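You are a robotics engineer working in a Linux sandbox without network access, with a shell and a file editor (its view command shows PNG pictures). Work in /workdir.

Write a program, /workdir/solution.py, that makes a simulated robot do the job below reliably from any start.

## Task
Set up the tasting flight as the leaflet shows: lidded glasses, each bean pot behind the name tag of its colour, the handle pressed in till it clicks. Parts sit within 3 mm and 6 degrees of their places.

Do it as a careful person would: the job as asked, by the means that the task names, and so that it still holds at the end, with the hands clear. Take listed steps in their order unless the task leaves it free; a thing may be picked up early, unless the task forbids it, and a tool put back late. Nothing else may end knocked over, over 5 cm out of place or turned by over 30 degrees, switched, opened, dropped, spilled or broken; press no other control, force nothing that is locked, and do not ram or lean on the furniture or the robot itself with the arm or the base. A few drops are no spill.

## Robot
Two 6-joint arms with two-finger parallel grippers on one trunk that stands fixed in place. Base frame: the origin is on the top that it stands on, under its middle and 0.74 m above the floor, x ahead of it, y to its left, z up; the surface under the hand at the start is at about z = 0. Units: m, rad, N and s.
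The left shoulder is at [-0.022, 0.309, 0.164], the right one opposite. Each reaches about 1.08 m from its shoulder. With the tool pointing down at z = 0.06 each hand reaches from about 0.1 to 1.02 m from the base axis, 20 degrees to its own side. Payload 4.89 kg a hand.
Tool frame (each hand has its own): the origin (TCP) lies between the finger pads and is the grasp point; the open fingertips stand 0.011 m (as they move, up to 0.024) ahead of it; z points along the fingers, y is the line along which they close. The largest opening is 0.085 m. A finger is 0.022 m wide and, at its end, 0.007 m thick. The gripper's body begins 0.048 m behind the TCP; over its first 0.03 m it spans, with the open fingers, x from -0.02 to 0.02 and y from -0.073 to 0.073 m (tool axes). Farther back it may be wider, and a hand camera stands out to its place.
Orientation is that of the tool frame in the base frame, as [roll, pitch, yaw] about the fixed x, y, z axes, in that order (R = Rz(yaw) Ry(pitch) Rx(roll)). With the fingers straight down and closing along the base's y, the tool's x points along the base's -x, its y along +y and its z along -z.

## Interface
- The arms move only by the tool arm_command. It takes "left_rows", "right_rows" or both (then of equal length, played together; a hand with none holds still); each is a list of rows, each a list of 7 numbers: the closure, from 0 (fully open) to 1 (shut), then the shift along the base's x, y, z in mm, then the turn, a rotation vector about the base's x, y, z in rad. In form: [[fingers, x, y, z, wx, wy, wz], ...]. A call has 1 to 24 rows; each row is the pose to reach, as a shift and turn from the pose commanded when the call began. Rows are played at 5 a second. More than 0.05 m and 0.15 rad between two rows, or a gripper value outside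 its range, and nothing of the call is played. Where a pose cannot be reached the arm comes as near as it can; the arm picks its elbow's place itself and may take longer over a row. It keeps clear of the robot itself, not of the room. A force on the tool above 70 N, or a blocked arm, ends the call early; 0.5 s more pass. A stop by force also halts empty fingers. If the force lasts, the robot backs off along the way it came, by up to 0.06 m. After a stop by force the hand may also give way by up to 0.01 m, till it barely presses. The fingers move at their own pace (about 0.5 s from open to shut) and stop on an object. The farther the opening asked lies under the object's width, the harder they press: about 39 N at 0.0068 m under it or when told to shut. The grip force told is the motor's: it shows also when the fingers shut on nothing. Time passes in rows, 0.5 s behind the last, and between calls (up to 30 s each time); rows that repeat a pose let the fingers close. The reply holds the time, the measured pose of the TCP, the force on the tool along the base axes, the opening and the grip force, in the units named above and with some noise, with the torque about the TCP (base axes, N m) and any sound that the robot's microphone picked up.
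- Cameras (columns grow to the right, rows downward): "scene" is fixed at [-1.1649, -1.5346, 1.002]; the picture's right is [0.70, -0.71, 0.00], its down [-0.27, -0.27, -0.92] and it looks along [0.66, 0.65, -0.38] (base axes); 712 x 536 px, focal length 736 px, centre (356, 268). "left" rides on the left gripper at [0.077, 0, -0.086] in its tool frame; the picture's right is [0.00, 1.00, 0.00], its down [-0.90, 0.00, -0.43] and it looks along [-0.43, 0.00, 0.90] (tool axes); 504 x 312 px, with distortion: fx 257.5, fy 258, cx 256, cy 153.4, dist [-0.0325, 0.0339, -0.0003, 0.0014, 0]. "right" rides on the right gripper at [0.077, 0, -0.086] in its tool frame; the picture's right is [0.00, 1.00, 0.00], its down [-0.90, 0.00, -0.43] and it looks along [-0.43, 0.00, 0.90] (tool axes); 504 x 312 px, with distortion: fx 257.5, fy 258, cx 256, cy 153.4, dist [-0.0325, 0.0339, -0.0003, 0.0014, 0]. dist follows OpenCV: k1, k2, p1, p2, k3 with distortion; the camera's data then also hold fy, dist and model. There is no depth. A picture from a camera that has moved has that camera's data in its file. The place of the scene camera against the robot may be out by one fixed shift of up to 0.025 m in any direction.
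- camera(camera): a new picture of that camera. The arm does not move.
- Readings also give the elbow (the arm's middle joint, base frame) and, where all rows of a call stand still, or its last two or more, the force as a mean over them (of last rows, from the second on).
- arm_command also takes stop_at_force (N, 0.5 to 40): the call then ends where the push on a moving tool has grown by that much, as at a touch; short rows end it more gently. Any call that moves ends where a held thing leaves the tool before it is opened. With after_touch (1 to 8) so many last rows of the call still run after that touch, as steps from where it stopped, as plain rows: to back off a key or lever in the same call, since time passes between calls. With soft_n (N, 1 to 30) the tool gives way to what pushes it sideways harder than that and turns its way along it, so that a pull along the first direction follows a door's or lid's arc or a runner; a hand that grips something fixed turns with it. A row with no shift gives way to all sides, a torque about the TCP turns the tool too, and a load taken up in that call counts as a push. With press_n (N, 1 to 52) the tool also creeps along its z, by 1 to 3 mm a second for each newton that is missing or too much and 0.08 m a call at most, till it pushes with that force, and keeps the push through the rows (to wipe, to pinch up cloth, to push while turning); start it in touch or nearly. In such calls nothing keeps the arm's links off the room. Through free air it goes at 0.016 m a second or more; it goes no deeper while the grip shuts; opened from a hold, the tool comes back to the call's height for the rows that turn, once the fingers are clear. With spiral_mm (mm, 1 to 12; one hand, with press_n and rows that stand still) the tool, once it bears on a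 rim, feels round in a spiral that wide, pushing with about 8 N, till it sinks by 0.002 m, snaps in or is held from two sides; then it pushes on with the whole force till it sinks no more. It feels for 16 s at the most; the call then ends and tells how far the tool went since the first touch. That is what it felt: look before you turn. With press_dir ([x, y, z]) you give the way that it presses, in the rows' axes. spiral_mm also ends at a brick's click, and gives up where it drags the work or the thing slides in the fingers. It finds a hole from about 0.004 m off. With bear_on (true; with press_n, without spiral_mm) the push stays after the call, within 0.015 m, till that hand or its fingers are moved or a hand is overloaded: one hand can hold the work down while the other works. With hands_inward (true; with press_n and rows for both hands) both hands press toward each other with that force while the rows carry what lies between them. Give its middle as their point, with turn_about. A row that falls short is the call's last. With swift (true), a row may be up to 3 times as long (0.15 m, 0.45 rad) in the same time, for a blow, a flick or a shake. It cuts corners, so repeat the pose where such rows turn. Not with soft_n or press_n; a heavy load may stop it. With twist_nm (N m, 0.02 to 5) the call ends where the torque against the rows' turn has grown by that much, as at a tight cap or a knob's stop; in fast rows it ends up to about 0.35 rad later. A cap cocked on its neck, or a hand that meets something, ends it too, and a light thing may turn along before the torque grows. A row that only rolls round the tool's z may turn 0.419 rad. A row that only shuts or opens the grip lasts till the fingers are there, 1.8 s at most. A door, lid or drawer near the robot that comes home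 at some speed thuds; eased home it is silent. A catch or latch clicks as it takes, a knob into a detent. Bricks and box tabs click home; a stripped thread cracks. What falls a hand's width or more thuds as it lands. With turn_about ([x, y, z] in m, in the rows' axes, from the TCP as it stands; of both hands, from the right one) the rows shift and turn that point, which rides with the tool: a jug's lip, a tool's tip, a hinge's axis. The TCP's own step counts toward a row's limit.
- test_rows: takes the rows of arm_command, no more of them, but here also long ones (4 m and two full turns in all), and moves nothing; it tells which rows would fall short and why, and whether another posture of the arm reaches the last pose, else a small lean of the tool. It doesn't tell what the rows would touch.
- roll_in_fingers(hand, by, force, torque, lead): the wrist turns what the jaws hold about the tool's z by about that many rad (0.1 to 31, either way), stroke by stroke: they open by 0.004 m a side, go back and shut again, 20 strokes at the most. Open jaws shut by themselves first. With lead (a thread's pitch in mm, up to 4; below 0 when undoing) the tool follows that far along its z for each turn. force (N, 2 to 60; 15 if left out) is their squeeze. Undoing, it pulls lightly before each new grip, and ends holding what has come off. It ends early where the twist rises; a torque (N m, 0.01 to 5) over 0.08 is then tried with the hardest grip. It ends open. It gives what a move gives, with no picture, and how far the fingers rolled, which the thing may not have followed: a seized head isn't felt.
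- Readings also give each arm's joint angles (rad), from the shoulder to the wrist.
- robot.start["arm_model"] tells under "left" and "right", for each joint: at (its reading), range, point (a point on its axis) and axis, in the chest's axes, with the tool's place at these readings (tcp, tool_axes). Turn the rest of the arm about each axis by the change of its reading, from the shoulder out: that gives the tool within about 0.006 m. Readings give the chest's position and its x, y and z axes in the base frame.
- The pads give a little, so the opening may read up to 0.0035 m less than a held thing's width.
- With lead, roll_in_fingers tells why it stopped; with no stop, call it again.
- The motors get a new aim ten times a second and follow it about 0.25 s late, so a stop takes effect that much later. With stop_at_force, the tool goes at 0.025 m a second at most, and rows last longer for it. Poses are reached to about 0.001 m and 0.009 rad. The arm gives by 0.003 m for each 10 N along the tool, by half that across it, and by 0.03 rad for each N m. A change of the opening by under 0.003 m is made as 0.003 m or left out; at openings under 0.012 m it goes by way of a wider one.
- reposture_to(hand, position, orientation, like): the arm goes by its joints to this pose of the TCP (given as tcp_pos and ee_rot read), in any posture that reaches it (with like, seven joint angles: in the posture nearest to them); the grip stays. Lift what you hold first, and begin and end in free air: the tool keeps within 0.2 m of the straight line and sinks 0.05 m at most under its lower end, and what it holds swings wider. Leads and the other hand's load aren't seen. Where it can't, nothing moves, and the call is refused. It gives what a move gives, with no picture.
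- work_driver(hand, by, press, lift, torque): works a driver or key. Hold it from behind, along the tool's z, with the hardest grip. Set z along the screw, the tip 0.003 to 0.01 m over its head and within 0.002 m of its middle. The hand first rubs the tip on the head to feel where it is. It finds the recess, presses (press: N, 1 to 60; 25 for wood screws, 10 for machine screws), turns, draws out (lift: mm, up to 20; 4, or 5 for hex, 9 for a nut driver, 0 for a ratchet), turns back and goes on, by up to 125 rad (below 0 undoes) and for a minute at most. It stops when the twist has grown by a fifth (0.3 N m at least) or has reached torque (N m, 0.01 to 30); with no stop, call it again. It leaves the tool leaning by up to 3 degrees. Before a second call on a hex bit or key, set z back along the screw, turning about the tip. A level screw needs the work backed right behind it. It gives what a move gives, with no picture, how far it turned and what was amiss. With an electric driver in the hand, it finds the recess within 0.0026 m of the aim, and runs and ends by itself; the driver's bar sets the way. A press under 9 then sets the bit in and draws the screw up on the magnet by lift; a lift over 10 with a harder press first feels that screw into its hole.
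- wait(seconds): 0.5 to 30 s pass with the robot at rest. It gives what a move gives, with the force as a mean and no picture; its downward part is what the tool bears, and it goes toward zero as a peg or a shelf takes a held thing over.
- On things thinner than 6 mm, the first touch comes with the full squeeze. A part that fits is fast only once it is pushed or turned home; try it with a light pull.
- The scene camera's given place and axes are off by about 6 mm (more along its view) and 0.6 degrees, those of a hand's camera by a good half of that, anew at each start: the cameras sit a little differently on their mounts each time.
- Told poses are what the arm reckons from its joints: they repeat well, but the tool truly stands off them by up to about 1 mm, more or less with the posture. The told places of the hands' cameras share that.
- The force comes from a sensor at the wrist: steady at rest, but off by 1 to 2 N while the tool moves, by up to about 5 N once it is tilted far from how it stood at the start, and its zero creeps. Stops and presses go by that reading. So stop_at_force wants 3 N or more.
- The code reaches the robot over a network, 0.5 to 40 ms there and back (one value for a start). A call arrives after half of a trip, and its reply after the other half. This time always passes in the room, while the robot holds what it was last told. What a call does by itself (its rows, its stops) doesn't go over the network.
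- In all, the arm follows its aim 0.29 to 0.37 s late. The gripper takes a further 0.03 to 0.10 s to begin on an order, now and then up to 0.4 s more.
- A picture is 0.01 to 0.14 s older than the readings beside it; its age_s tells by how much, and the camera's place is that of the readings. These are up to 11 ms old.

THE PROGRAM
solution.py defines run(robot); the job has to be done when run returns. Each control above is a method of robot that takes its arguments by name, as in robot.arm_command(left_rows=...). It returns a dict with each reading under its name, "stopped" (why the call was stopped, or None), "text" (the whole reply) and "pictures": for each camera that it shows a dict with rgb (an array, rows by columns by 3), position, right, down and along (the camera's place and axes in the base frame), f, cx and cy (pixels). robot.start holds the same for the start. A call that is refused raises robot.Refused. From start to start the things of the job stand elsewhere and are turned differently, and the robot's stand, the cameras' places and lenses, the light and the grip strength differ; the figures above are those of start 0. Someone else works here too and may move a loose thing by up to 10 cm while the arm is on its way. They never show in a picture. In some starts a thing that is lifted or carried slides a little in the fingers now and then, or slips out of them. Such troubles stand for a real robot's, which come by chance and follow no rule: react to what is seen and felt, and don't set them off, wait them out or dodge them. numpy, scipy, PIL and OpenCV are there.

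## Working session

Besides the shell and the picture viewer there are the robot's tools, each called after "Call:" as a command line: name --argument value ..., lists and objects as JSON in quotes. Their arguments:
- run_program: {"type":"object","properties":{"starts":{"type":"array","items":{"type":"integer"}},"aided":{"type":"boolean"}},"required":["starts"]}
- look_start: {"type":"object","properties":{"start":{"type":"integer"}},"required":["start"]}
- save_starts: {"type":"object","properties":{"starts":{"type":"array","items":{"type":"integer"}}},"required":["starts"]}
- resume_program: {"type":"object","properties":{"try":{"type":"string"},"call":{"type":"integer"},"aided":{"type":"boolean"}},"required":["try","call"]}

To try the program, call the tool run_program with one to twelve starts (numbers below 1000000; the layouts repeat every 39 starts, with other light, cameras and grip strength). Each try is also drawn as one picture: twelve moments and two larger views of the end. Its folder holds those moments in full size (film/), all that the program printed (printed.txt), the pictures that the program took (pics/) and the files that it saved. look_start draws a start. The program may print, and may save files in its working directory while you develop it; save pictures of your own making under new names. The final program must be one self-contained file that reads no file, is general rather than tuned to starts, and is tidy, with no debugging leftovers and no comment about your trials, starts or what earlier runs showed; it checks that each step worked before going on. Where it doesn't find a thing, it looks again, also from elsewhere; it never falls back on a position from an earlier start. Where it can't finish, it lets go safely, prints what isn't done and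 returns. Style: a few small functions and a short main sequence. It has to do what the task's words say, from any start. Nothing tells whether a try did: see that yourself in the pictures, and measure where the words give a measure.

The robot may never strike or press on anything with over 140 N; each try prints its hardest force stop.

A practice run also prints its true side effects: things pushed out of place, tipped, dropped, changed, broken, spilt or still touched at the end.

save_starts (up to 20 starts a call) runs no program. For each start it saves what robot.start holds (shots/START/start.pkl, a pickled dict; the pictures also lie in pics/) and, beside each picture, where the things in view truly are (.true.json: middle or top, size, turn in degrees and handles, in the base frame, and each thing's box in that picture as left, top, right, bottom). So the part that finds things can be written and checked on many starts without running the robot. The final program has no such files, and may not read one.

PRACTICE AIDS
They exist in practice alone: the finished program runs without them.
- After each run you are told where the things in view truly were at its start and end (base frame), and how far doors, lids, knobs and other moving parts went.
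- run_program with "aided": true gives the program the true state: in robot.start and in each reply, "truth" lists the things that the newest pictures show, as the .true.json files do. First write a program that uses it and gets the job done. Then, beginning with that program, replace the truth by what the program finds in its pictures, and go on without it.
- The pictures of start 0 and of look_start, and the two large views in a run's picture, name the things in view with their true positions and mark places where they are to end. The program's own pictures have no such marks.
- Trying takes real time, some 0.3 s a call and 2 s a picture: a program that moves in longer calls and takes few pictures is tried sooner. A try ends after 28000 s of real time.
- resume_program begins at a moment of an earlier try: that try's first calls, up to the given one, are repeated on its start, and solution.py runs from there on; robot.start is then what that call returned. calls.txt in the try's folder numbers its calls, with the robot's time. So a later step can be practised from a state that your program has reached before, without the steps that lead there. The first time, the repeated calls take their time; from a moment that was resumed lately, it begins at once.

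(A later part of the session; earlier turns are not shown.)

```bash
cd /workdir && cat src/d_see.py src/e_move.py
```

```text
# ---------------------------------------------------------------- seeing

CELL = 0.0025
GRID = np.stack(np.meshgrid(np.arange(-0.15, 0.9, CELL), np.arange(-0.75, 0.75, CELL)), -1)
SWELL = 0.3
FAR, NEAR = (9, 6, 4, 3, 2), (6, 4, 3, 2)  # how many pixels off an edge is looked for, round by round


class View:
    """One picture of a hand camera, and what the robot's balls and the known things cover in it."""

    def __init__(self, eye, picture, balls, things):
        self.eye, self.load, self.told = eye, eye.load, np.eye(4)
        self.told[:3] = np.column_stack([picture[key] for key in ("right", "down", "along", "position")])
        self.focal = np.array([picture["f"], picture.get("fy", picture["f"])])
        self.centre = np.array([picture["cx"], picture["cy"]])
        self.dist = picture.get("dist", np.zeros(5))
        self.rgb = cv2.GaussianBlur(picture["rgb"].astype(np.float32), (0, 0), 0.7)
        height, width = self.rgb.shape[:2]
        rays = (np.dstack(np.meshgrid(np.arange(1, width, 3), np.arange(1, height, 3))) - self.centre) / self.focal
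        rays = np.pad(rays, ((0, 0), (0, 0), (0, 1)), constant_values=1)
        centres = apply(self.inverse(), balls[:, :3])
        depth = rays / norm(rays, axis=2, keepdims=True) @ centres.T
        covered = (depth > 0) & (np.sum(centres ** 2, 1) - depth ** 2 < (balls[:, 3] + 0.004) ** 2)
        self.free = cv2.resize(np.float32(~covered.any(2)), (width, height))
        self.things = [(piece[:, 2].max(), thing, cv2.convexHull(np.int32(self.pixels(apply(self.inverse(), piece)))))
                       for thing in things for piece, _ in thing.outlines(thing.pose)]

    def inverse(self):
        return inv(self.told @ self.eye.mount)

    def pixels(self, points):
        """Where points given in the camera's frame fall in the picture."""
        depth = np.maximum(points[..., 2], 1e-3)
        x, y = points[..., 0] / depth, points[..., 1] / depth
        k1, k2, p1, p2, k3 = self.dist
        square = np.minimum(x * x + y * y, 2)
        gain = 1 + square * (k1 + square * (k2 + square * k3)) + 2 * (p1 * y + p2 * x).clip(-0.1, 0.1)
        return (np.stack([x * gain + p2 * square, y * gain + p1 * square], -1) * self.focal + self.centre).clip(-2000, 2500)

    def layer(self, tint):
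        """How strongly each pixel shows a tint; the table's wood gives zero."""
        weights, strictness = TINTS[tint]
        change = self.rgb / self.eye.wood - 1
        return np.float32(change @ weights - strictness * np.abs(change @ np.cross(weights, [0.577] * 3)))

    def cover(self, part):
        """For each pixel, the height under which other things may hide a part."""
        cover = np.zeros_like(self.free)
        for top, thing, hull in sorted(self.things, key=lambda entry: entry[0]):
            if thing is not part:
                cv2.polylines(cv2.fillConvexPoly(cover, hull, top), [hull], True, top, 5)
        between_pads = part is self.load and part.kind is not LID
        return np.where((self.free > 0.99) | between_pads, cover, np.float32(9))


def sample(image, pixels, outside=0):
    return cv2.remap(image, np.float32(pixels), None, cv2.INTER_LINEAR, borderValue=outside)


def outline(view, pieces, cover, to_camera):
    """Points of the pieces that lie on their visible outlines, with the outward normals in the picture."""
    points, normals = [], []
    for piece, sign in pieces:
        corners = view.pixels(apply(to_camera, piece))
        ring = cv2.convexHull(np.float32(corners), returnPoints=False)[:, 0]
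        ring = np.append(ring, ring[0])
        sides = np.diff(corners[ring], axis=0)
        run = np.append(0, np.cumsum(norm(sides, axis=1) + 1e-9))
        marks = np.arange(0, run[-1], 2.5)
        points.append(np.column_stack([np.interp(marks, run, column) for column in piece[ring].T]))
        normals.append((sides / np.diff(run)[:, None])[np.searchsorted(run, marks, "right") - 1, ::-1] * (sign, -sign))
    points, normals = np.vstack(points)[:30000], np.vstack(normals)[:30000]
    shown = sample(cover, view.pixels(apply(to_camera, points))[None], 9)[0] < points[:, 2] + 0.003
    return points[shown], normals[shown], max(shown.mean() / 0.6, shown.sum() / 150)


def find_edges(layer, start, normals, reach, contrast):
    """For each outline pixel, the nearby place where the tint falls off outward, and how well that shows."""
    least, most = contrast
    steps = np.arange(-reach - 1.5, reach + 1.6, 0.5)
    profile = sample(layer, start[:, None] + steps[:, None] * normals[:, None])
    fall, steps = profile[:, :-4] - profile[:, 4:], steps[2:-2]
    best = 1 + np.argmax((np.minimum(fall, 3 * least + 0.1 * fall) * (1 - 0.5 * (steps / reach) ** 2))[:, 1:-1], 1)
    before, peak, after = (fall[np.arange(len(best)), best + k] for k in (-1, 0, 1))
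    shift = steps[best] + 0.25 * ((before - after) / np.minimum(before - 2 * peak + after, -1e-6)).clip(-2, 2)
    level = np.median(profile[:, :len(steps) // 2 + 2].max(1))
    return start + shift[:, None] * normals, (peak / least * 2).clip(0, 1) * (least / 2 < level < most)


def adjust(views, members, to_camera, priors, reaches):
    """Fits to_camera(values, view), which moves the members (part, pose) as one, to their edges.

    Gives the values and the share of the outlines that the pictures bear out. One more value is fitted along
    with them: by how many pixels blur and shade make the edges look drawn in.
    """
    values, stiffness = np.zeros(len(priors) + 1), np.diag(np.append(priors, SWELL) ** -2.0)
    cases = [(view, part.outlines(pose), view.cover(part), view.layer(part.tint),
              (part.kind.contrast[0], part.kind.contrast[1] if part.lost else np.inf)) for view in views for part, pose in members]
    for reach in reaches:
        found, weights, enough = [], [], 0
        for view, pieces, cover, layer, contrast in cases:
            points, normals, shown = outline(view, pieces, cover, to_camera(values[:-1], view))
            if shown > 0.15:
                start = view.pixels(apply(to_camera(values[:-1], view), points)) - values[-1] * normals
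                aims, weight = find_edges(layer, start, normals, reach, contrast)
                found, weights, enough = found + [(view, points, normals, aims)], np.append(weights, weight), enough + shown
        if not found:
            return values[:-1], 0.0

        def misses(values):
            return np.concatenate([np.sum((view.pixels(apply(to_camera(values[:-1], view), points)) - aims) * normals, 1)
                                   for view, points, normals, aims in found]) - values[-1]

        miss, step = misses(values), np.zeros(len(values))
        slopes = np.column_stack([(misses(values + 1e-6 * unit) - miss) / 1e-6 for unit in np.eye(len(values))])
        for scale in (reach, reach / 2, reach / 4, reach / 4):
            pull = slopes.T * weights ** 2 / (1 + ((miss + slopes @ step) / scale) ** 2) ** 2
            step = -np.linalg.solve(pull @ slopes + stiffness, pull @ miss + stiffness @ values)
        values = values + step
    return values[:-1], np.mean(weights * np.exp(-(miss + slopes @ step) ** 2 / 2)) * min(1, enough)


def locate(views, part, guess, reaches=FAR, riders=(), axes=np.eye(4), priors=None):
    """Moves a part, with any (part, pose) that ride on it, till it fits the views. Gives its pose and a score.

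    The priors tell how far it may shift along and turn about each of the axes; unless given, it stays on its level.
    """
    priors = np.array(priors or (0.02, 0.02, 0, 0, 0, 0 if part.kind.round and upright(guess) else 0.5))
    pivot = flat(*(apply(guess, part.kind.solid).mean(0) - axes[:3, 3])) @ axes
    inverses, back, units = {view: view.inverse() for view in views}, inv(pivot), np.eye(6)[priors > 0]

    def motion(values):
        return pivot @ frame(*np.split(values @ units, 2)) @ back

    values, score = adjust(views, [(part, guess), *riders], lambda values, view: inverses[view] @ motion(values),
                           priors[priors > 0], reaches)
    return motion(values) @ guess, score


def guesses(views, part):
    """The likeliest poses of a part, from matching its footprint with the views seen from above."""
    kind = part.kind
    plane = np.dstack([GRID, np.full(GRID.shape[:2], kind.seen_at)])
    total, seen = 0, 1e-3
    for view in views:
        pixels = view.pixels(apply(view.inverse(), plane))
        free = sample(view.free, pixels)
        total, seen = total + free * sample(view.layer(part.tint), pixels), seen + free
    least, most = kind.contrast
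    above = np.float32(total / seen)
    above = above.clip(-least, min(8 * least, 0.6 * most)) * (cv2.dilate(cv2.blur(above, (9, 9)), np.ones((9, 9))) < 1.2 * most)
    half = int(kind.size[0] * 0.6 / CELL) + 8
    yaws, answers = np.radians(kind.headings), []
    for yaw in yaws:
        footprint = np.zeros((2 * half + 1,) * 2, np.float32)
        for piece, sign in part.outlines(flat(0, 0, 0, yaw)):
            hull = cv2.convexHull(np.int32(16 * (piece[:, :2] / CELL + half)))
            footprint += cv2.fillConvexPoly(np.zeros_like(footprint), hull, sign, shift=4)
        kernel = cv2.GaussianBlur(footprint, (0, 0), 1) - cv2.GaussianBlur(footprint, (0, 0), 4)
        answers.append(cv2.filter2D(above, -1, kernel) / np.sum(kernel * footprint))
    best, turn = np.max(answers, 0), np.argmax(answers, 0)
    peaks = np.argwhere((best == cv2.dilate(best, np.ones((min(half // 2 + 3, 21),) * 2))) & (best > least / 3))
    return [flat(*GRID[i, j], kind.rest, yaws[turn[i, j]]) for i, j in sorted(peaks, key=lambda at: -best[tuple(at)])]


def calibrate(views, board):
    """Finds how one camera sits on its hand, and with it the board, from views with the hand turned."""
    eye, back = views[0].eye, inv(board.pose)
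    inverses = {view: view.inverse() for view in views}
    values, score = adjust(views, [(board, board.pose)], lambda values, view: frame(values[3:6], values[6:]) @ inverses[view]
                           @ board.pose @ flat(*values[:2], 0, values[2]) @ back,
                           [0.02, 0.02, 0.1] + [0.005] * 3 + [0.01] * 3, (12, *FAR, 2))
    eye.mount = eye.mount @ inv(frame(values[3:6], values[6:]))
    board.pose = board.pose @ flat(*values[:2], 0, values[2])
    return score


# ---------------------------------------------------------------- moving

FULL_OPENING, NARROW = 0.085, 0.02
SELF_GAP, PASSING_GAP, WORKING_GAP = 0.017, 0.025, 0.002


class Trouble(Exception):
    """A step did not go as planned."""


class Cell:
    """The robot, its latest readings and what is known of the things on the table."""

    def __init__(self, robot):
        self.robot, self.readings = robot, robot.start
        self.hands = [Hand(self, name) for name in SIDES]
        self.board, self.leaflet = Part(BOARD, "dark"), Part(LEAFLET, "white")
        self.kit = ([Part(GLASS, "clear", x) for x in COLUMNS] + [Part(LID, "white", x) for x in COLUMNS]
                    + [Part(kind, colour, x) for kind in (POT, TAG) for colour, x in zip(COLOURS, COLUMNS)]
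                    + [Part(HANDLE, "brass")])

    @property
    def known(self):
        return [part for part in (self.board, self.leaflet, *self.kit) if not part.lost]

    @property
    def seated(self):
        return [part for part in self.kit if part.seated]

    @property
    def holder(self):
        return next((hand for hand in self.hands if hand.load), None)


class Hand:
    def __init__(self, cell, name):
        self.cell, self.name, self.side = cell, name, SIDES[name]
        self.mount, self.wood = np.eye(4), None  # the camera's true place against its told one; the table's colour
        self.opening = FULL_OPENING  # as asked
        self.load, self.grip, self.source = None, None, None  # the held part, its pose in the tool frame and before
        self.failed = []  # stances that it could not get to

    @property
    def other(self):
        return self.cell.hands[self.side > 0]

    @property
    def width(self):
        return min(self.cell.readings[f"{self.name}_grip_width"], FULL_OPENING)

    @property
    def pose(self):
        turn = Rotation.from_euler("xyz", self.cell.readings[f"{self.name}_ee_rot"]).as_rotvec()
        return frame(self.cell.readings[f"{self.name}_tcp_pos"], turn)

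    @property
    def stance(self):
        return stance_of(self.pose)

    @property
    def parked(self):
        return self.side * to_polar(self.side, self.stance)[1] > PARKING[1] - 0.1

    def rows(self, poses):
        start = self.pose
        rows = [[1 - self.opening / FULL_OPENING, *1000 * (pose - start)[:3, 3], *turn_between(start, pose)] for pose in poses]
        return {f"{self.name}_rows": np.array(rows).tolist()}

    def play(self, poses, **options):
        """Goes through the poses, minding the load. Gives the reason if the robot stops early."""
        cell, load, width = self.cell, self.load, self.width
        try:
            cell.readings = cell.robot.arm_command(**self.rows(poses), **options)
        except cell.robot.Refused as refusal:
            raise Trouble(f"a move of the {self.name} hand was refused: {refusal}")
        if load:
            load.pose = self.pose @ self.grip
            if self.width < min(0.5 * width, 0.004) or "left the tool" in str(cell.readings["stopped"]):
                self.load, load.lost = None, True
                raise Trouble(f"the {load} slipped out of the fingers")
        return cell.readings["stopped"]

    def follow(self, poses, **options):
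        """Goes through the poses and insists on reaching the last one."""
        for first in range(0, len(poses), 22):
            stretch = poses[first:first + 22] + poses[-1:] * (first + 22 >= len(poses))
            verdict = self.cell.robot.test_rows(**self.rows(stretch))["text"]
            hitch = verdict if "fall short" in verdict else self.play(stretch, **options)
            if hitch or norm((self.pose - stretch[-1])[:3, 3]) > 0.005:
                self.failed.append(stance_of(poses[-1]))
                raise Trouble(f"the {self.name} hand did not arrive: {hitch or 'it is held up'}")

    def line(self, goal, step=0.03):
        start = self.pose
        shift, turn = (goal - start)[:3, 3], turn_between(start, goal)
        count = int(max(norm(shift) / step, norm(turn) / 0.1)) + 1
        return [frame(start[:3, 3] + share * shift, share * turn) @ frame(-start[:3, 3]) @ start
                for share in np.arange(1, count + 1) / count]

    def rise(self, height):
        self.follow(self.line(raised(self.pose, height), 0.02))

    def feel_down(self, goal):
        """Goes over a pose and straight down till something bears the tool. Gives how far above the pose that is."""
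        top = (self.pose - goal)[2, 3]
        poses = [raised(goal, height) for height in (top, top, *np.arange(top, -0.012, -0.002))]
        if not any(self.play(poses[first:first + 24], stop_at_force=5) for first in range(0, len(poses), 24)):
            raise Trouble(f"the {self.name} hand met nothing on its way down")
        return (self.pose - goal)[2, 3]

    def set_fingers(self, opening):
        self.opening = opening
        self.play([self.pose] * 4)

    def balls(self, stances=None):
        """The balls of the hand with its load, of the upper arm and of the forearm."""
        stances = self.stance if stances is None else stances
        return (placed_balls(hand_balls(self.width), stances), *arm_balls(self.side, stances)[:2])

    def look(self):
        picture = self.cell.robot.camera(camera=self.name)["pictures"][self.name]
        fingers, *arm = (group[0] for group in self.balls())
        balls = np.vstack([TRUNK, fingers[:-7], *arm, *(group[0] for group in self.other.balls())])
        return View(self, picture, balls, [part for part in self.cell.known if part.kind.grip])


PARKING = np.array([0.58, 2.1, 0.33, 0, 0])  # the left arm's, as to_polar gives it


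def parking(side):
    return from_polar(side, PARKING * (1, side, 1, 1, 1))


def ball_gap(first, second):
    """The least gap between two sets of balls, for each stance."""
    offsets = first[..., :, None, :3] - second[..., None, :, :3]
    return (norm(offsets, axis=-1) - first[..., :, None, 3] - second[..., None, :, 3]).min((-1, -2))


def gaps(hand, stances, width, part=None, carried=False, other_at=None):
    """For each stance: the margin to the robot's own limits, and the gap to the table and each thing but the part."""
    own = hand_balls(width)
    if carried:
        own = np.vstack([own, np.pad(apply(hand.grip, part.kind.solid), ((0, 0), (0, 1)))])
    tool, (upper, fore, span) = placed_balls(own, stances), arm_balls(hand.side, stances)
    other = np.vstack([group[0] for group in hand.other.balls(other_at)])
    polar = to_polar(hand.side, stances)
    margin = np.min([ball_gap(tool, np.vstack([TRUNK, other])) - SELF_GAP, ball_gap(tool, upper) - SELF_GAP,
                     ball_gap(np.hstack([upper[:, 3:], fore]), np.vstack([MAST, other])) - SELF_GAP,
                     span - 0.162, 0.79 - span, polar[:, 0] - 0.18, 0.1 * (2.95 - np.abs(polar[:, 3]))], 0)
    balls = np.hstack([tool, fore[:, -3:]])
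    room = [balls[..., 2]] + [thing.distance(balls[..., :3]) for thing in hand.cell.known if thing is not part]
    return margin, (np.array(room) - balls[..., 3]).min(2).T


def sweep(side, corners, pace):
    """Stances from corner to corner, the arm swinging about its base; pace is a share of the longest step."""
    stances = []
    for first, second in zip(corners, corners[1:]):
        fine = from_polar(side, np.linspace(first, second, 60))
        steps = np.diff(fine, axis=0)
        effort = np.append(0, np.cumsum(np.maximum(norm(steps[:, :3], axis=1) / 0.045, norm(steps[:, 3:], axis=1) / 0.13)))
        marks = np.linspace(0, effort[-1], int(effort[-1] / pace) + 2)
        stances += list(np.column_stack([np.interp(marks, effort, column) for column in fine.T])) * int(effort[-1] > 0.01)
    return np.array(stances or [from_polar(side, corners[-1])])


def travel(hand, goal, radii=(None, 0.3, 0.42), lowest=0.0):
    """Takes the hand to a stance: up, across at the lowest height that is clear, and down."""
    start, end = to_polar(hand.side, hand.stance), to_polar(hand.side, goal)
    for height, radius in itertools.product(np.arange(max(min(start[2], end[2]), lowest), 0.5, 0.02), radii):
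        corners = np.array([start, start, end, end])
        corners[:, 2], corners[1:3, 0] = np.maximum(corners[:, 2], height), radius or corners[1:3, 0]
        stances = sweep(hand.side, corners, 0.5)
        margin, room = gaps(hand, stances, max(hand.width, hand.opening or 0), hand.load, hand.load is not None)
        if margin.min() > min(margin[0], 0) - 0.003 and room.min() > PASSING_GAP:
            return hand.follow([tool_frame(stance) for stance in sweep(hand.side, [start, *corners, end], 1)])
    raise Trouble(f"no clear way for the {hand.name} hand")


def park(hand):
    """Draws the arm in and swings it back, out of the other's way."""
    if not hand.parked:
        travel(hand, parking(hand.side), (0.3, 0.27, 0.33), 0.3)
```

```bash
cd /workdir && cat src/f_job.py src/z_dev.py build.sh dv.py
```

```text
# ---------------------------------------------------------------- finding the things

SURE, LIKELY = 0.55, 0.35  # the scores that it takes to find a thing, and to believe that it is still there
LOOKOUTS = ((0.31, 0.43, 0.3, pi, 0.4), (0.46, 0.33, 0.32, pi, 0), (0.45, 0.08, 0.32, pi, 0.3), (0.28, 0.12, 0.3, pi, 0.5))


def best_of(fits):
    return max(fits, key=lambda fit: fit[1], default=(None, 0.0))


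def take_over(hand):
    """Clears the table's air for this hand and swings it in on a short arm."""
    park(hand.other)
    if hand.parked:
        travel(hand, from_polar(hand.side, (0.3, 0, 0.32, 0, 0)), (0.3, 0.27, 0.33))


def tour(hand):
    """Views of the hand's half of the table."""
    take_over(hand)
    hand.opening, views = 0 if hand.load else NARROW, []
    for stance in LOOKOUTS:
        with suppress(Trouble):
            travel(hand, np.array(stance) * (1, hand.side, 1, hand.side, 1))
            views.append(hand.look())
    return views


def circle(hand, pose):
    """Views of a place from above it, with the hand turned between them."""
    take_over(hand)
    hand.opening, views = 0 if hand.load else NARROW, []
    spot = to_polar(hand.side, [*pose[:2, 3], 0.22, pi, 0])
    spot[0] = np.clip(spot[0], 0.33, 0.62)
    for spot[3] in (-2, 0, 2) if to_polar(hand.side, hand.stance)[3] < 0 else (2, 0, -2):
        for spot[2] in (0.22, 0.28, 0.34):
            with suppress(Trouble):
                travel(hand, from_polar(hand.side, spot))
                views.append(hand.look())
                break
    return views


def search(cell, views, part):
    """Looks for a part in the views, on its seat and where nothing else is known to be. Tells whether it was found."""
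    def free(pose):
        return all(other.distance(np.append(pose[:2, 3], 0.01)) > 0.012 for other in cell.known)

    reaches = (20, 14, *FAR) if part.kind is LEAFLET else FAR
    fits = [locate(views, part, guess, reaches) for guess in itertools.islice(filter(free, guesses(views, part)), 12)]
    fits = [fit for fit in fits if free(fit[0])]
    if part.kind.seat:
        fits.append(locate(views, part, part.seat(cell.board.pose)))
    pose, score = best_of(fits)
    note("search", part, score, pose if pose is None else pose[:3, 3], sorted(round(fit[1], 2) for fit in fits)[-6:])
    if score > (LIKELY if part.kind is LEAFLET else SURE):
        part.pose, part.lost = pose, False
    return not part.lost


def see_board(cell, views):
    """Takes the board's pose from its recesses and the parts that sit in them. Tells whether it was found."""
    board = cell.board

    def fit(guess, reaches):
        return locate(views, board, guess, reaches, [(part, part.seat(guess)) for part in cell.seated])

    pose, score = best_of(fit(board.pose, reaches) for reaches in (NEAR, (14, *FAR)))
    note("board", score, (pose - board.pose)[:2, 3] * 1000, wrap(yaw_of(pose) - yaw_of(board.pose)))
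    if score < SURE and len(views) > 1:
        pose, score = best_of(fit(guess, (14, *FAR)) for guess in guesses(views, board)[:8])
        note("BOARD AGAIN", score)
    board.lost = score < SURE
    if not board.lost:
        board.pose = pose
        for part in cell.seated:
            part.pose = part.seat(pose)
    return not board.lost


def find(cell, part):
    """Looks for a lost thing with either hand: about its last place, then over the whole table."""
    hands = sorted(cell.hands, key=lambda hand: hand.parked)
    nearby = (circle(hand, part.pose) for hand in hands if part.pose is not None)
    for views in itertools.chain(nearby, map(tour, hands)):
        if views and (see_board(cell, views) if part is cell.board else search(cell, views, part)):
            return
    raise Trouble(f"the {part} is nowhere to be seen")


def learn_camera(hand):
    """Looks over the table with one hand and fits its camera's mount to the board. Gives the views."""
    board = hand.cell.board
    for _ in range(3):
        hand.mount, views = np.eye(4), tour(hand)
        if not views:
            continue
        hand.wood = np.median(np.vstack([view.rgb[view.free > 0.99] for view in views]), 0)
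        board.pose, _ = best_of(locate(views, board, guess) for guess in guesses(views, board)[:6])
        board.lost = board.pose is None
        if not board.lost:
            views += circle(hand, board.pose)
            score = calibrate(views, board)
            note("calibrated", score)
            if score > 0.7:
                return views
    raise Trouble("the board was not seen clearly")


def survey(cell):
    """Looks over the table with both hands and finds the things on it."""
    for hand in cell.hands:
        hand.rise(max(0, 0.32 - hand.stance[2]))
    views = [view for hand in cell.hands[::-1] for view in learn_camera(hand)]
    for part in (cell.leaflet, *cell.kit[::-1]):
        if not search(cell, views, part):
            note("NOT FOUND", part)
    if cell.leaflet.lost:
        with suppress(Trouble):
            find(cell, cell.leaflet)


# ---------------------------------------------------------------- picking

LIFT, TILTS = 0.08, (0, 0.15, -0.15, 0.3, -0.3, 0.45, -0.45, 0.6, -0.6, 0.75, -0.75)


def grips(kind):
    """The poses in the tool frame at which a thing can be held."""
    width, _, tips = kind.grip
    for tilt, yaw in itertools.product(TILTS, (0, pi) if kind is TAG else (0,)):
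        pinch = tool_frame([0, 0, tips + 0.008 * np.cos(tilt) + 0.011 * abs(np.sin(tilt)), yaw, tilt])
        yield inv(pinch @ frame((0, 0, 0.008 - fingertip(width))))


def best_stance(hand, part, pose, grip, width):
    """The roomiest way to stand with a part at this pose and to rise from there. Gives its cost and the tool's pose."""
    turns = np.arange(0, 2 * pi, pi / 12 if part.kind.round else 2 * pi if part.kind is TAG else pi)
    tools = [pose @ flat(0, 0, 0, turn) @ inv(grip) for turn in turns]
    stances = np.array([stance_of(raised(tool, height)) for tool in tools for height in (0, 0.025, 0.05, 0.075, 0.1)])
    margin, room = gaps(hand, stances, width, part, other_at=parking(-hand.side))
    margin, room = margin.reshape(len(tools), -1).min(1), room.reshape(len(tools), 5, -1).min(1)
    radius, _, _, twist, _ = to_polar(hand.side, stances[::5]).T
    cost = (np.exp(-room / 0.006).sum(1) + 0.6 * np.exp(-margin / 0.01) + np.abs(stances[::5, 4])
            + 2 * np.maximum(radius - 0.62, 0) + 0.04 * np.abs(twist) + 0.02 * np.abs(twist - to_polar(hand.side, hand.stance)[3]))
    for failed in hand.failed:
        cost += 2 * (np.abs(wrap(stances[::5] - failed)) < (0.02, 0.02, 1, 0.3, 0.2)).all(1)
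    cost[(margin < 0) | (room.min(1) < WORKING_GAP)] = np.inf
    return cost.min(), tools[cost.argmin()]


def plan_grasp(cell, part):
    """The hand, the tool's pose and the grip for taking a part so that it can also be put on its seat."""
    width, opening, _ = part.kind.grip
    least, plan = np.inf, None
    for grip, hand in itertools.product(grips(part.kind), cell.hands):
        if abs(stance_of(inv(grip))[4]) + 0.25 * hand.parked < least:
            cost, tool = best_stance(hand, part, part.pose, grip, opening)
            if cost < least:
                cost += best_stance(hand, part, part.seat(cell.board.pose), grip, width + 0.012)[0] + 0.25 * hand.parked
                least, plan = (cost, (hand, tool, grip)) if cost < least else (least, plan)
    if not plan:
        raise Trouble(f"there is no room to take the {part}")
    return plan


def confirm(hand, part):
    """Looks whether a part is still where it is thought to be. Gives its pose."""
    view = hand.look()
    pose, score = locate([view], part, part.pose)
    note("confirm", part, score, (pose - part.pose)[:2, 3] * 1000, wrap(yaw_of(pose) - yaw_of(part.pose)), hand.stance)
    if score < LIKELY or offset(pose, part.pose) > 0.004:
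        part.lost = True
        raise Trouble(f"the {part} is not where it was")
    return pose


def see_load(hand, view):
    """Takes from a view how the load lies between the fingers; it may have slid down in them."""
    part = hand.load

    def fit(slide, play):
        pose, score = locate([view], part, raised(part.pose, -slide), NEAR, axes=flat(0, 0, 0, hand.stance[3]),
                             priors=(0.0007, 0.001, play, 0, 0, 0))
        return pose, score - 3 * abs((pose - part.pose)[2, 3])

    pose, score = fit(0, 0)
    slid, merit = best_of(fit(slide, 0.003) for slide in np.arange(0, 0.04, 0.004) if part.kind.round)
    note("load", score, (pose - part.pose)[:3, 3] * 1000, merit, slid if slid is None else (slid - part.pose)[:3, 3] * 1000)
    if merit > score + 0.02 and (part.pose - slid)[2, 3] > 0.0025:
        pose, score = slid, merit
        note("SLID", part, (part.pose - slid)[2, 3] * 1000)
    if score > SURE and part.kind is not HANDLE:
        part.pose, hand.grip = pose, inv(hand.pose) @ pose


def pick(cell, part):
    """Takes a part and lifts it. Gives the hand that holds it."""
    width, opening, _ = part.kind.grip
    hand, tool, grip = plan_grasp(cell, part)
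    take_over(hand)
    hand.opening = opening
    travel(hand, stance_of(raised(tool, LIFT)))
    before, part.pose = part.pose, confirm(hand, part)
    tool = (flat(*(part.pose - before)[:2, 3]) if part.kind.round else part.pose @ inv(before)) @ tool
    hand.follow(hand.line(raised(tool, 0.002), 0.01), stop_at_force=6)
    confirm(hand, part)
    hand.follow(hand.line(tool))
    hand.set_fingers(0)
    note("shut", hand.width, (hand.pose - tool)[:3, 3] * 1000, turn_between(tool, hand.pose))
    if abs(hand.width - width) > 0.003:
        hand.set_fingers(opening)
        part.lost = True
        raise Trouble(f"the fingers missed the {part}")
    hand.load, hand.grip = part, frame(apply(inv(hand.pose), tool[:3, 3]) * (1, 0, 1)) @ grip
    hand.source = hand.pose @ hand.grip
    hand.rise(LIFT)
    see_load(hand, hand.look())
    return hand


# ---------------------------------------------------------------- placing

DOWN = [0, 0, -1]
HOME = 0.0014  # a load that comes to bear higher than this above its seat has caught on something


def line_up(hand):
    """Carries the load to just above its seat. Gives the tool's pose for when it is in."""
    cell, part = hand.cell, hand.load
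    _, floor, depth = part.kind.seat
    cost, tool = best_stance(hand, part, part.seat(cell.board.pose), hand.grip, hand.width + 0.012)
    if cost == np.inf:
        raise Trouble(f"there is no room to set the {part} in")
    turn = flat(0, 0, 0, yaw_of(inv(part.seat(cell.board.pose)) @ tool @ hand.grip))
    travel(hand, stance_of(raised(tool, max(0.11 - floor, 0.05))))
    for close in (False, True):
        if close:
            hand.follow(hand.line(raised(tool, depth + 0.009), 0.01), stop_at_force=6)
        view = hand.look()
        see_load(hand, view)
        found = see_board(cell, [view])
        before, tool = tool, part.seat(cell.board.pose) @ turn @ inv(hand.grip)
        if not found or offset(tool, before) > 0.008:
            raise Trouble(f"the {part} is not over its seat")
    return tool


def set_in(hand, tool):
    """Lowers the load by feel, and feels round for the opening where it catches. Gives how high it stays."""
    height = hand.feel_down(tool)
    note("down", (hand.pose - tool)[:3, 3] * 1000, turn_between(tool, hand.pose), stance_of(tool))
    if height > HOME:
        stopped = hand.play([hand.pose] * 3, press_n=8, spiral_mm=4, press_dir=DOWN)
        note("spiral", str(stopped)[30:70], (hand.pose - tool)[:3, 3] * 1000, hand.cell.readings[f"{hand.name}_ft_force"])
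    if hand.load.kind is HANDLE:
        sway(hand, tool)
    return (hand.pose - tool)[2, 3]


def sway(hand, tool):
    """Sways the handle sideways under a light push, till its second leg has found its hole too."""
    start = hand.pose
    for shift in (0.0015, -0.0015, 0.003, -0.003, 0.0045, -0.0045):
        if (hand.pose - tool)[2, 3] > HOME:
            goal = raised(start @ flat(0, shift), (hand.pose - start)[2, 3])
            hand.play(hand.line(goal, 0.0007), press_n=8, press_dir=DOWN)
            r = hand.cell.readings
            note("sway", shift, (hand.pose - tool)[:3, 3] * 1000, turn_between(tool, hand.pose), r[f"{hand.name}_ft_force"], r[f"{hand.name}_wrist_torque"])


def let_go(hand):
    hand.load = None
    hand.set_fingers(hand.width + 0.012)
    hand.rise(LIFT)


def put_back(hand):
    """Sets the load down where it was taken from."""
    part, tool = hand.load, hand.source @ inv(hand.grip)
    travel(hand, stance_of(raised(tool, LIFT)))
    set_in(hand, tool)
    part.lost = True
    let_go(hand)


def press_home(hand, handle):
    """Presses on the handle's grip with nearly shut fingers, till it clicks."""
    top = tool_frame([*apply(handle.pose, (0, 0, HANDLE.size[2] + fingertip(0))), hand.stance[3], 0])
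    hand.set_fingers(0)
    hand.follow(hand.line(raised(top, 0.02), 0.01), stop_at_force=6)
    height, clicked = hand.feel_down(top), False
    note("top", (hand.pose - top)[:3, 3] * 1000)
    for _ in range(2):
        if height < 0.004 and not clicked:
            hand.play([hand.pose] * 12, press_n=50, press_dir=DOWN)
            r = hand.cell.readings
            note("PRESSED", r.get("heard"), (hand.pose - top)[:3, 3] * 1000, r[f"{hand.name}_ft_force"])
            clicked = any(sound in str(hand.cell.readings.get("heard")) for sound in ("snap", "click"))
    hand.rise(0.01)
    note("AFTER", hand.feel_down(top))
    hand.rise(LIFT)
    return clicked


def sits(views, part):
    """Whether the views show a part on its seat."""
    pose, score = locate(views, part, part.pose)
    note("check", part, score, (pose - part.pose)[:2, 3] * 1000)
    return score > LIKELY and offset(pose, part.pose) < 0.0018


def inspect(hand, parts):
    """Looks at the board from three sides. Parts that don't sit on their seats count as lost. Gives these."""
    cell = hand.cell
    views = circle(hand, np.mean([part.pose for part in parts], 0))
    if not see_board(cell, views):
        find(cell, cell.board)
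    amiss = [part for part in parts if not sits(views, part)]
    for part in amiss:
        part.seated, part.lost = False, True
    return amiss


def place(hand):
    """Sets the held part on its seat, lets go and makes sure that it sits there."""
    cell, part = hand.cell, hand.load
    if set_in(hand, line_up(hand)) > part.kind.seat[2] - 0.0035:
        raise Trouble(f"the {part} did not go in")
    part.pose = part.seat(cell.board.pose)
    let_go(hand)
    part.seated, view = True, hand.look()
    found = see_board(cell, [view])
    if part.kind is HANDLE:
        part.seated = False
        part.seated = press_home(hand, part)
    elif not (found and sits([view], part)):
        note("DOUBT", part)
        inspect(hand, [part])
    if not part.seated:
        raise Trouble(f"the {part} does not sit right")


# ---------------------------------------------------------------- the job

TRIES = 6


def bring(cell, part):
    """Puts one part on its seat, trying again after a hitch; after every second one with a new grasp."""
    for attempt in range(TRIES):
        try:
            for thing in (cell.board, part):
                if thing.lost:
                    find(cell, thing)
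            if not part.seated:
                place(cell.holder or pick(cell, part))
            return
        except Trouble as trouble:
            note("TROUBLE", part, trouble)
            if cell.holder and attempt % 2:
                put_back(cell.holder)
    raise Trouble(f"the {part} could not be put in place")


def set_up(cell, parts):
    """Brings the parts in their order, till a look over the board finds them all on their seats."""
    for _ in range(3):
        for part in parts:
            if not part.seated:
                bring(cell, part)
        hand = min(cell.hands, key=lambda hand: hand.parked)
        if not inspect(hand, [part for part in parts if part.kind in (LID, POT, TAG)]):
            return
        note("AUDIT", [str(part) for part in parts if not part.seated])
    raise Trouble("the parts don't stay on their seats")


def withdraw(cell):
    """Sets down what is still held and takes the hands away."""
    for hand in sorted(cell.hands, key=lambda hand: hand.parked):
        with suppress(Trouble):
            if hand.load:
                put_back(hand)
        with suppress(Trouble):
            park(hand)


def run(robot):
    cell = Cell(robot)
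    try:
        survey(cell)
        set_up(cell, cell.kit[:-1])
        set_up(cell, cell.kit)
        print("The tasting flight is set up.")
    except Trouble as trouble:
        print(f"Stopped: {trouble}. Not in place:", ", ".join(str(part) for part in cell.kit if not part.seated))
    withdraw(cell)


import pickle, time, traceback
_LOG, _CELL, _NOTES, _CALLS = [], [], [], []
def note(*a):
    np.set_printoptions(suppress=True, precision=4, linewidth=200)
    t = _CELL[0].readings.get('time', 0) if _CELL else 0
    _NOTES.append(" ".join([f"[{t:.0f} p{len(_LOG)}]", *[f"{x:.3g}" if isinstance(x, float) else str(x) for x in a]]).replace("np.float64", ""))
    if str(a[0]).isupper(): print(_NOTES[-1][:150], flush=True)
    open('notes.txt', 'a').write(_NOTES[-1] + '\n')
def _parts(c): return [c.board, c.leaflet, *c.kit]
class _Spy:
    def __init__(s, r): s.r = r; s.start = r.start; s.Refused = r.Refused
    def __getattr__(s, k): return getattr(s.r, k)
    def arm_command(s, **k):
        r = s.r.arm_command(**k); _CALLS.append((len(_LOG), k, {a: b for a, b in r.items() if a != 'pictures'})); return r
    def camera(s, camera):
        r = s.r.camera(camera=camera); c = _CELL[0]; h = [h for h in c.hands if h.name == camera][0]
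        _LOG.append(dict(hand=camera, tag='', pic=r['pictures'][camera], truth=r.get('truth'), last={k: v for k, v in c.readings.items() if k != 'pictures'},
                         mount=h.mount, wood=h.wood, load=_parts(c).index(h.load) if h.load else None, grip=h.grip,
                         poses=[None if p.lost else p.pose for p in _parts(c)], columns=[p.column if p.seated else None for p in _parts(c)]))
        return r
_init = Cell.__init__
def _i(s, robot): _init(s, robot); _CELL[:] = [s]
Cell.__init__ = _i
_run = run
def run(robot):
    t0 = time.time()
    try: _run(_Spy(robot))
    except Exception: print(traceback.format_exc()[-900:])
    pickle.dump(dict(log=_LOG, calls=_CALLS, eyes={h.name: (h.mount, h.wood) for h in _CELL[0].hands}), open('log.pkl', 'wb'))
    print('left', len(_CELL[0].kit) - len(_CELL[0].seated), 'real', round(time.time() - t0), 'cpu', round(time.process_time()), 'sim', _CELL[0].readings.get('time'))
#!/bin/bash
cd /workdir; cat src/[a-y]_*.py > solution.py; [ "$1" = final ] || cat src/z_dev.py >> solution.py; python3 -c "import solution"
import glob,pickle,time
for f in sorted(glob.glob('src/[a-y]_*.py')): exec(open(f).read())
from mont import mont
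from lay import truth
import ds
np.set_printoptions(suppress=True,precision=4,linewidth=200)
class Eye:
    def __init__(s): s.mount=np.eye(4); s.wood=None; s.load=None
def stance_of(last,h):
    R=Rotation.from_euler('xyz',last[h+'_ee_rot']).as_matrix()
    return np.array([*last[h+'_tcp_pos'],np.arctan2(R[0,1],-R[1,1]),np.arcsin(R[2,0])])
def mkviews(L):
    eyes={h:Eye() for h in SIDES}; V=[]
    for l in L:
        h=l['hand']; B=[TRUNK]
        for g,s in SIDES.items():
            q=stance_of(l['last'],g); u,f,_=arm_balls(s,q); B+=[u[0],f[0],placed_balls(hand_balls(l['last'][g+'_grip_width'])[:-7 if g==h else None],q)[0]]
        v=View(eyes[h],l['pic'],np.vstack(B),[]); v.tag=l['tag']; v.hand=h; v.raw=l['pic']['rgb']; V.append(v)
    for h,e in eyes.items():
        if any(v.hand==h for v in V): e.wood=np.median(np.vstack([v.rgb[v.free>.99] for v in V if v.hand==h and v.tag!='cal']),0)
    return V,eyes
def draw(v,parts,k=1.0,mask=True,crop=None):
    im=v.raw[...,::-1].astype(np.float32)
    if mask: im=im*(0.6+0.4*v.free[...,None])+(1-v.free[...,None])*[60,0,0]
    im=cv2.resize(im.clip(0,255).astype(np.uint8),None,fx=k,fy=k,interpolation=cv2.INTER_CUBIC)
    for p in parts:
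        T=v.inverse(); P,N,s=outline(v,p.outlines(p.pose),v.cover(p),T)
        for u,w in v.pixels(apply(T,P)): cv2.circle(im,(int(((u+.5)*k-.5)*16),int(((w+.5)*k-.5)*16)),6,(0,255,0),-1,cv2.LINE_AA,4)
    if crop is not None:
        u,w=(v.pixels(apply(v.inverse(),crop[0]))*k).astype(int); r=crop[1]
        im=cv2.copyMakeBorder(im,r,r,r,r,0); u=np.clip(u,0,im.shape[1]-2*r); w=np.clip(w,0,im.shape[0]-2*r); im=im[w:w+2*r,u:u+2*r]
    return im
def setup(s,L=None):
    V,eyes=mkviews(L or ds.load(s)); b=Part(BOARD,'dark'); sv=[v for v in V if v.tag!='cal']
    b.pose=locate(sv,b,guesses(sv,b,1)[0])[0]
    for h in SIDES:
        if any(v.hand==h for v in V): calibrate([v for v in V if v.hand==h],b)
    return V,eyes,b
class _E: pass
def load_run(path):
    D=pickle.load(open(path+'/log.pkl','rb')); L=D['log']; V=[]
    for l in L:
        h=l['hand']; B=[TRUNK]; e=_E(); e.mount,e.wood=D['eyes'][h]
        for g,s in SIDES.items():
            q=stance_of(l['last'],g); u,f,_=arm_balls(s,q); B+=[u[0],f[0],placed_balls(hand_balls(min(.085,l['last'][g+'_grip_width']))[:-7 if g==h else None],q)[0]]
        tool=frame(l['last'][h+'_tcp_pos'],Rotation.from_euler('xyz',l['last'][h+'_ee_rot']).as_rotvec()); P=parts_of(l)
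        if l['load'] is not None: P[l['load']].pose=tool@l['grip']
        e.load=None if l['load'] is None else P[l['load']]
        v=View(e,l['pic'],np.vstack(B),[p for p in P[2:] if p.pose is not None]); v.raw=l['pic']['rgb']; v.l=l; v.hand=h; v.tool=tool; v.P=P; V.append(v)
    return V
def parts_of(l):
    P=[Part(BOARD,'dark'),Part(LEAFLET,'white')]+[Part(GLASS,'clear') for _ in range(4)]+[Part(LID,'white') for _ in range(4)]+[Part(k,c) for k in (POT,TAG) for c in COLOURS]+[Part(HANDLE,'brass')]
    for p,q,c,x in zip(P,l['poses'],l['columns'],[0,0,*COLUMNS*4,0]): p.pose,p.lost,p.seated,p.column=q,q is None,c is not None,x
    return P
def surveys():
    for run,s,L,E,T,b in pickle.load(open('surveys.pkl','rb')):
        V,eyes=mkviews(L)
        for h,e in eyes.items(): e.mount,e.wood=E[h]
        yield s,V,T,b
def note(*a): pass
```

```bash
cd /workdir && ls runs runs/011_start19 && sed -n 490,530p runs/011_start19/calls.txt | cut -c1-200 && tail -30 runs/011_start19/notes.txt | cut -c1-260 && cat calls.py fake.py
```

```text
runs:
002_start1
004_start1
005_start0
006_start1
007_start0
007_start13
007_start16
007_start21
007_start22
007_start25
007_start28
007_start3
007_start33
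007_start38
008_start0
008_start13
008_start16
008_start28
009_start0
010_start10
010_start11
010_start12
010_start2
010_start4
010_start5
010_start6
010_start7
010_start8
010_start9
011_start14
011_start15
011_start17
011_start18
011_start19
011_start20
011_start5
011_start9

runs/011_start19:
calls.txt
film
film.png
log.pkl
notes.txt
pics
printed.txt
solution.py
490 660.2 s test_rows
491 663.5 s arm_command
492 663.5 s camera
493 663.5 s test_rows
494 667.5 s arm_command
495 667.5 s camera
496 667.6 s test_rows
497 668.7 s arm_command
498 670.4 s arm_command
499 670.4 s test_rows
500 672.2 s arm_command
501 672.3 s camera
502 672.3 s test_rows
503 674.8 s arm_command
504 674.8 s camera
505 675.1 s test_rows
506 679.2 s arm_command
507 679.2 s camera
508 682.1 s arm_command
509 699.4 s arm_command
510 700.6 s arm_command
511 702.1 s arm_command
512 704.0 s arm_command
513 706.3 s arm_command
514 708.7 s arm_command
515 711.8 s arm_command
516 713.9 s arm_command
517 713.9 s test_rows
518 715.6 s arm_command
519 715.6 s camera
520 717.5 s arm_command
521 717.5 s test_rows
522 720.1 s arm_command
523 724.6 s arm_command
524 724.6 s test_rows
525 728.5 s arm_command
526 728.5 s camera
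527 728.6 s test_rows
528 732.9 s arm_command
529 732.9 s camera
530 732.9 s test_rows
[702 p118] sway -0.0015 [ 0.7827 -0.2779 12.0044] [-0.0038  0.0051  0.0026] [1.6, -2.5, 7.6] [0.23, 0.08, 0.04]
[704 p118] sway 0.003 [-2.5173 -0.6779 11.8044] [-0.0014 -0.0109  0.0026] [1.8, 0.1, 8.0] [-0.24, -0.17, -0.07]
[706 p118] sway -0.003 [ 1.3827 -0.0779 11.5044] [-0.0056  0.0099  0.0026] [-0.8, 0.9, 5.3] [-0.1, 0.14, -0.03]
[709 p118] sway 0.0045 [-3.5173 -0.8779 11.8044] [-0.0004 -0.0108  0.0056] [2.2, 0.6, 6.8] [-0.03, -0.2, -0.21]
[712 p118] sway -0.0045 [ 2.8827  0.2221 11.2044] [-0.0036  0.0102  0.0056] [-0.6, 0.9, 4.9] [-0.11, 0.15, -0.03]
[716 p119] board 0.444 [ 0.2792 -0.7139] -0.00043
[725 p119] TROUBLE handle the right hand met nothing on its way down
[737 p122] board 0.758 [ 0.0631 -0.6487] -0.00171
[744 p123] confirm handle 0 [0. 0.] 0 [ 0.2038  0.0439  0.2459 -1.421  -0.002 ]
[744 p123] TROUBLE handle the handle is not where it was
[756 p126] search handle 0.187 [ 0.4202 -0.0517  0.004 ] [(0.0), (0.1), (0.19)]
[788 p129] search handle 0 [0.3525 0.02   0.004 ] [(0.0), (0.0), (0.0)]
[813 p133] search handle 0.227 [ 0.3941 -0.0401  0.004 ] [(0.0), (0.0), (0.0), (0.0), (0.18), (0.23)]
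[838 p137] search handle 0.326 [ 0.5296 -0.0281  0.004 ] [(0.07), (0.08), (0.09), (0.09), (0.1), (0.33)]
[838 p137] TROUBLE handle the handle is nowhere to be seen
[851 p140] search handle 0 [0.3525 0.0175 0.004 ] [(0.0), (0.0), (0.0)]
[887 p143] search handle 0.11 [ 0.3899 -0.0589  0.004 ] [(0.0), (0.11)]
[912 p147] search handle 0.332 [ 0.5349 -0.0281  0.004 ] [(0.06), (0.09), (0.09), (0.09), (0.11), (0.33)]
[937 p151] search handle 0.223 [ 0.3941 -0.0394  0.004 ] [(0.0), (0.0), (0.0), (0.1), (0.18), (0.22)]
[937 p151] TROUBLE handle the handle is nowhere to be seen
[950 p154] search handle 0.108 [ 0.3914 -0.0582  0.004 ] [(0.0), (0.11)]
[986 p157] search handle 0.328 [0.3459 0.0917 0.004 ] [(0.0), (0.24), (0.33)]
[1011 p161] search handle 0.22 [ 0.3938 -0.0376  0.004 ] [(0.0), (0.0), (0.0), (0.0), (0.18), (0.22)]
[1036 p165] search handle 0.32 [ 0.5275 -0.028   0.004 ] [(0.08), (0.09), (0.09), (0.11), (0.17), (0.32)]
[1036 p165] TROUBLE handle the handle is nowhere to be seen
[1049 p168] search handle 0 [0.35  0.02  0.004] [(0.0), (0.0), (0.0)]
[1085 p171] search handle 0.134 [ 0.4216 -0.0583  0.004 ] [(0.0), (0.1), (0.13)]
[1110 p175] search handle 0.334 [ 0.533  -0.0277  0.004 ] [(0.06), (0.08), (0.08), (0.09), (0.11), (0.33)]
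[1134 p179] search handle 0.228 [ 0.3942 -0.0401  0.004 ] [(0.0), (0.0), (0.0), (0.0), (0.18), (0.23)]
[1134 p179] TROUBLE handle the handle is nowhere to be seen
import pickle,sys,numpy as np
np.set_printoptions(suppress=True,precision=4,linewidth=200)
D=pickle.load(open(f'runs/{sys.argv[1]}/log.pkl','rb')); a,b=map(float,sys.argv[2:4])
for n,k,r in D['calls']:
    if a<=r['time']<=b:
        h=[x for x in k if x.endswith('rows')][0][:-5]; R=np.array(k[h+'_rows'])
        print(f"{r['time']:.1f} p{n} {h[0]} n{len(R)} last{R[-1][:4].round(1)}",' '.join(f'{x}={y}' for x,y in k.items() if not x.endswith('rows') and x!='press_dir'),r[h+'_tcp_pos'],r[h+'_ft_force'],r[h+'_grip_width'],str(r['stopped'] or '')[:60],r.get('heard') or '')
"""Kinematic stand-in: checks that plans and routes exist for every layout (no pictures)."""
import glob,pickle,time,sys
for f in sorted(glob.glob('src/[a-y]_*.py')): exec(open(f).read())
from lay import truth
np.set_printoptions(suppress=True,precision=3,linewidth=200)
def note(*a): pass
class Fake:
    Refused=ValueError
    def __init__(s,st): s.start={k:v for k,v in st.items() if k!='pictures'}; s.now=dict(s.start); s.t=0; s.paths=[]
    def arm_command(s,left_rows=None,right_rows=None,**kw):
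        h='left' if left_rows else 'right'; rows=np.array(left_rows or right_rows); assert len(rows)<=24
        R=Rotation.from_rotvec(np.vstack([[0,0,0],rows[:,4:]])); 
        assert (R[1:]*R[:-1].inv()).magnitude().max()<.15 and norm(np.diff(np.vstack([[0,0,0],rows[:,1:4]]),axis=0),axis=1).max()<50
        n=dict(s.now); n[h+'_tcp_pos']=np.array(n[h+'_tcp_pos'])+rows[-1,1:4]/1000; n[h+'_ee_rot']=(R[-1]*Rotation.from_euler('xyz',n[h+'_ee_rot'])).as_euler('xyz')
        n[h+'_grip_width']=max(s.held,0.085*(1-rows[-1,0])); n['stopped']=None; n['text']=''; s.now=n; s.t+=len(rows)*.2+.5; return n
    held=0
    def test_rows(s,**k): return dict(text='every row')
def world(s):
    cell=Cell(Fake(pickle.load(open(f'shots/{s}/start.pkl','rb')))); T=truth(s); used=set()
    for p in (cell.board,cell.leaflet,*cell.kit):
        key={'pot':p.tint+' bean','tag':p.tint+' name'}.get(p.kind.name,p.kind.name)
        for i,t in enumerate(T):
            if key in t['name'] and i not in used:
                used.add(i); p.pose=flat(*t['centre'][:2],p.kind.rest,0 if p.kind.round else np.radians(t['yaw'])); p.lost=False; break
    return cell
if __name__=='__main__':
  for s in map(int,sys.argv[1:]) if sys.argv[1:] else range(39):
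    cell=world(s); t0=time.time(); out=[]
    try:
        for h in cell.hands: h.follow(h.line(raised(h.pose,max(0,.32-h.stance[2]))))
        Hand.look=lambda s:None
        for h in cell.hands[::-1]: assert len(tour(h))==4; assert len(circle(h,cell.board.pose))==3
    except Trouble as e: out.append('SURVEY '+str(e))
    for part in cell.kit:
        if part.pose is None: out.append('-'); continue
        try:
            w,o,_=part.kind.grip; hand,tool,grip=plan_grasp(cell,part); take_over(hand); hand.opening=o; travel(hand,stance_of(raised(tool,LIFT)))
            cell.robot.held=w; hand.set_fingers(0); hand.load,hand.grip=part,grip
            c,t2=best_stance(hand,part,part.seat(cell.board.pose),grip,w+.012); travel(hand,stance_of(raised(t2,max(.11-part.kind.seat[1],.05))))
            g=[gaps(hand,stance_of(t)[None],x,part)[1].min()*1000 for t,x in((tool,o),(t2,w+.012))]
            out.append(f"{hand.name[0]}{stance_of(tool)[4]:+.2f}".replace('+0.00','').replace('-0.00','')+(f'({g[0]:.0f},{g[1]:.0f})' if min(g)<5 else ''))
        except Trouble as e: out.append(f'!!{e}')
        cell.robot.held=0
        for h in cell.hands: h.load=None
        part.seated,part.pose=True,part.seat(cell.board.pose)
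    print(s,' '.join(out),round(time.time()-t0,1),round(cell.robot.t))
```

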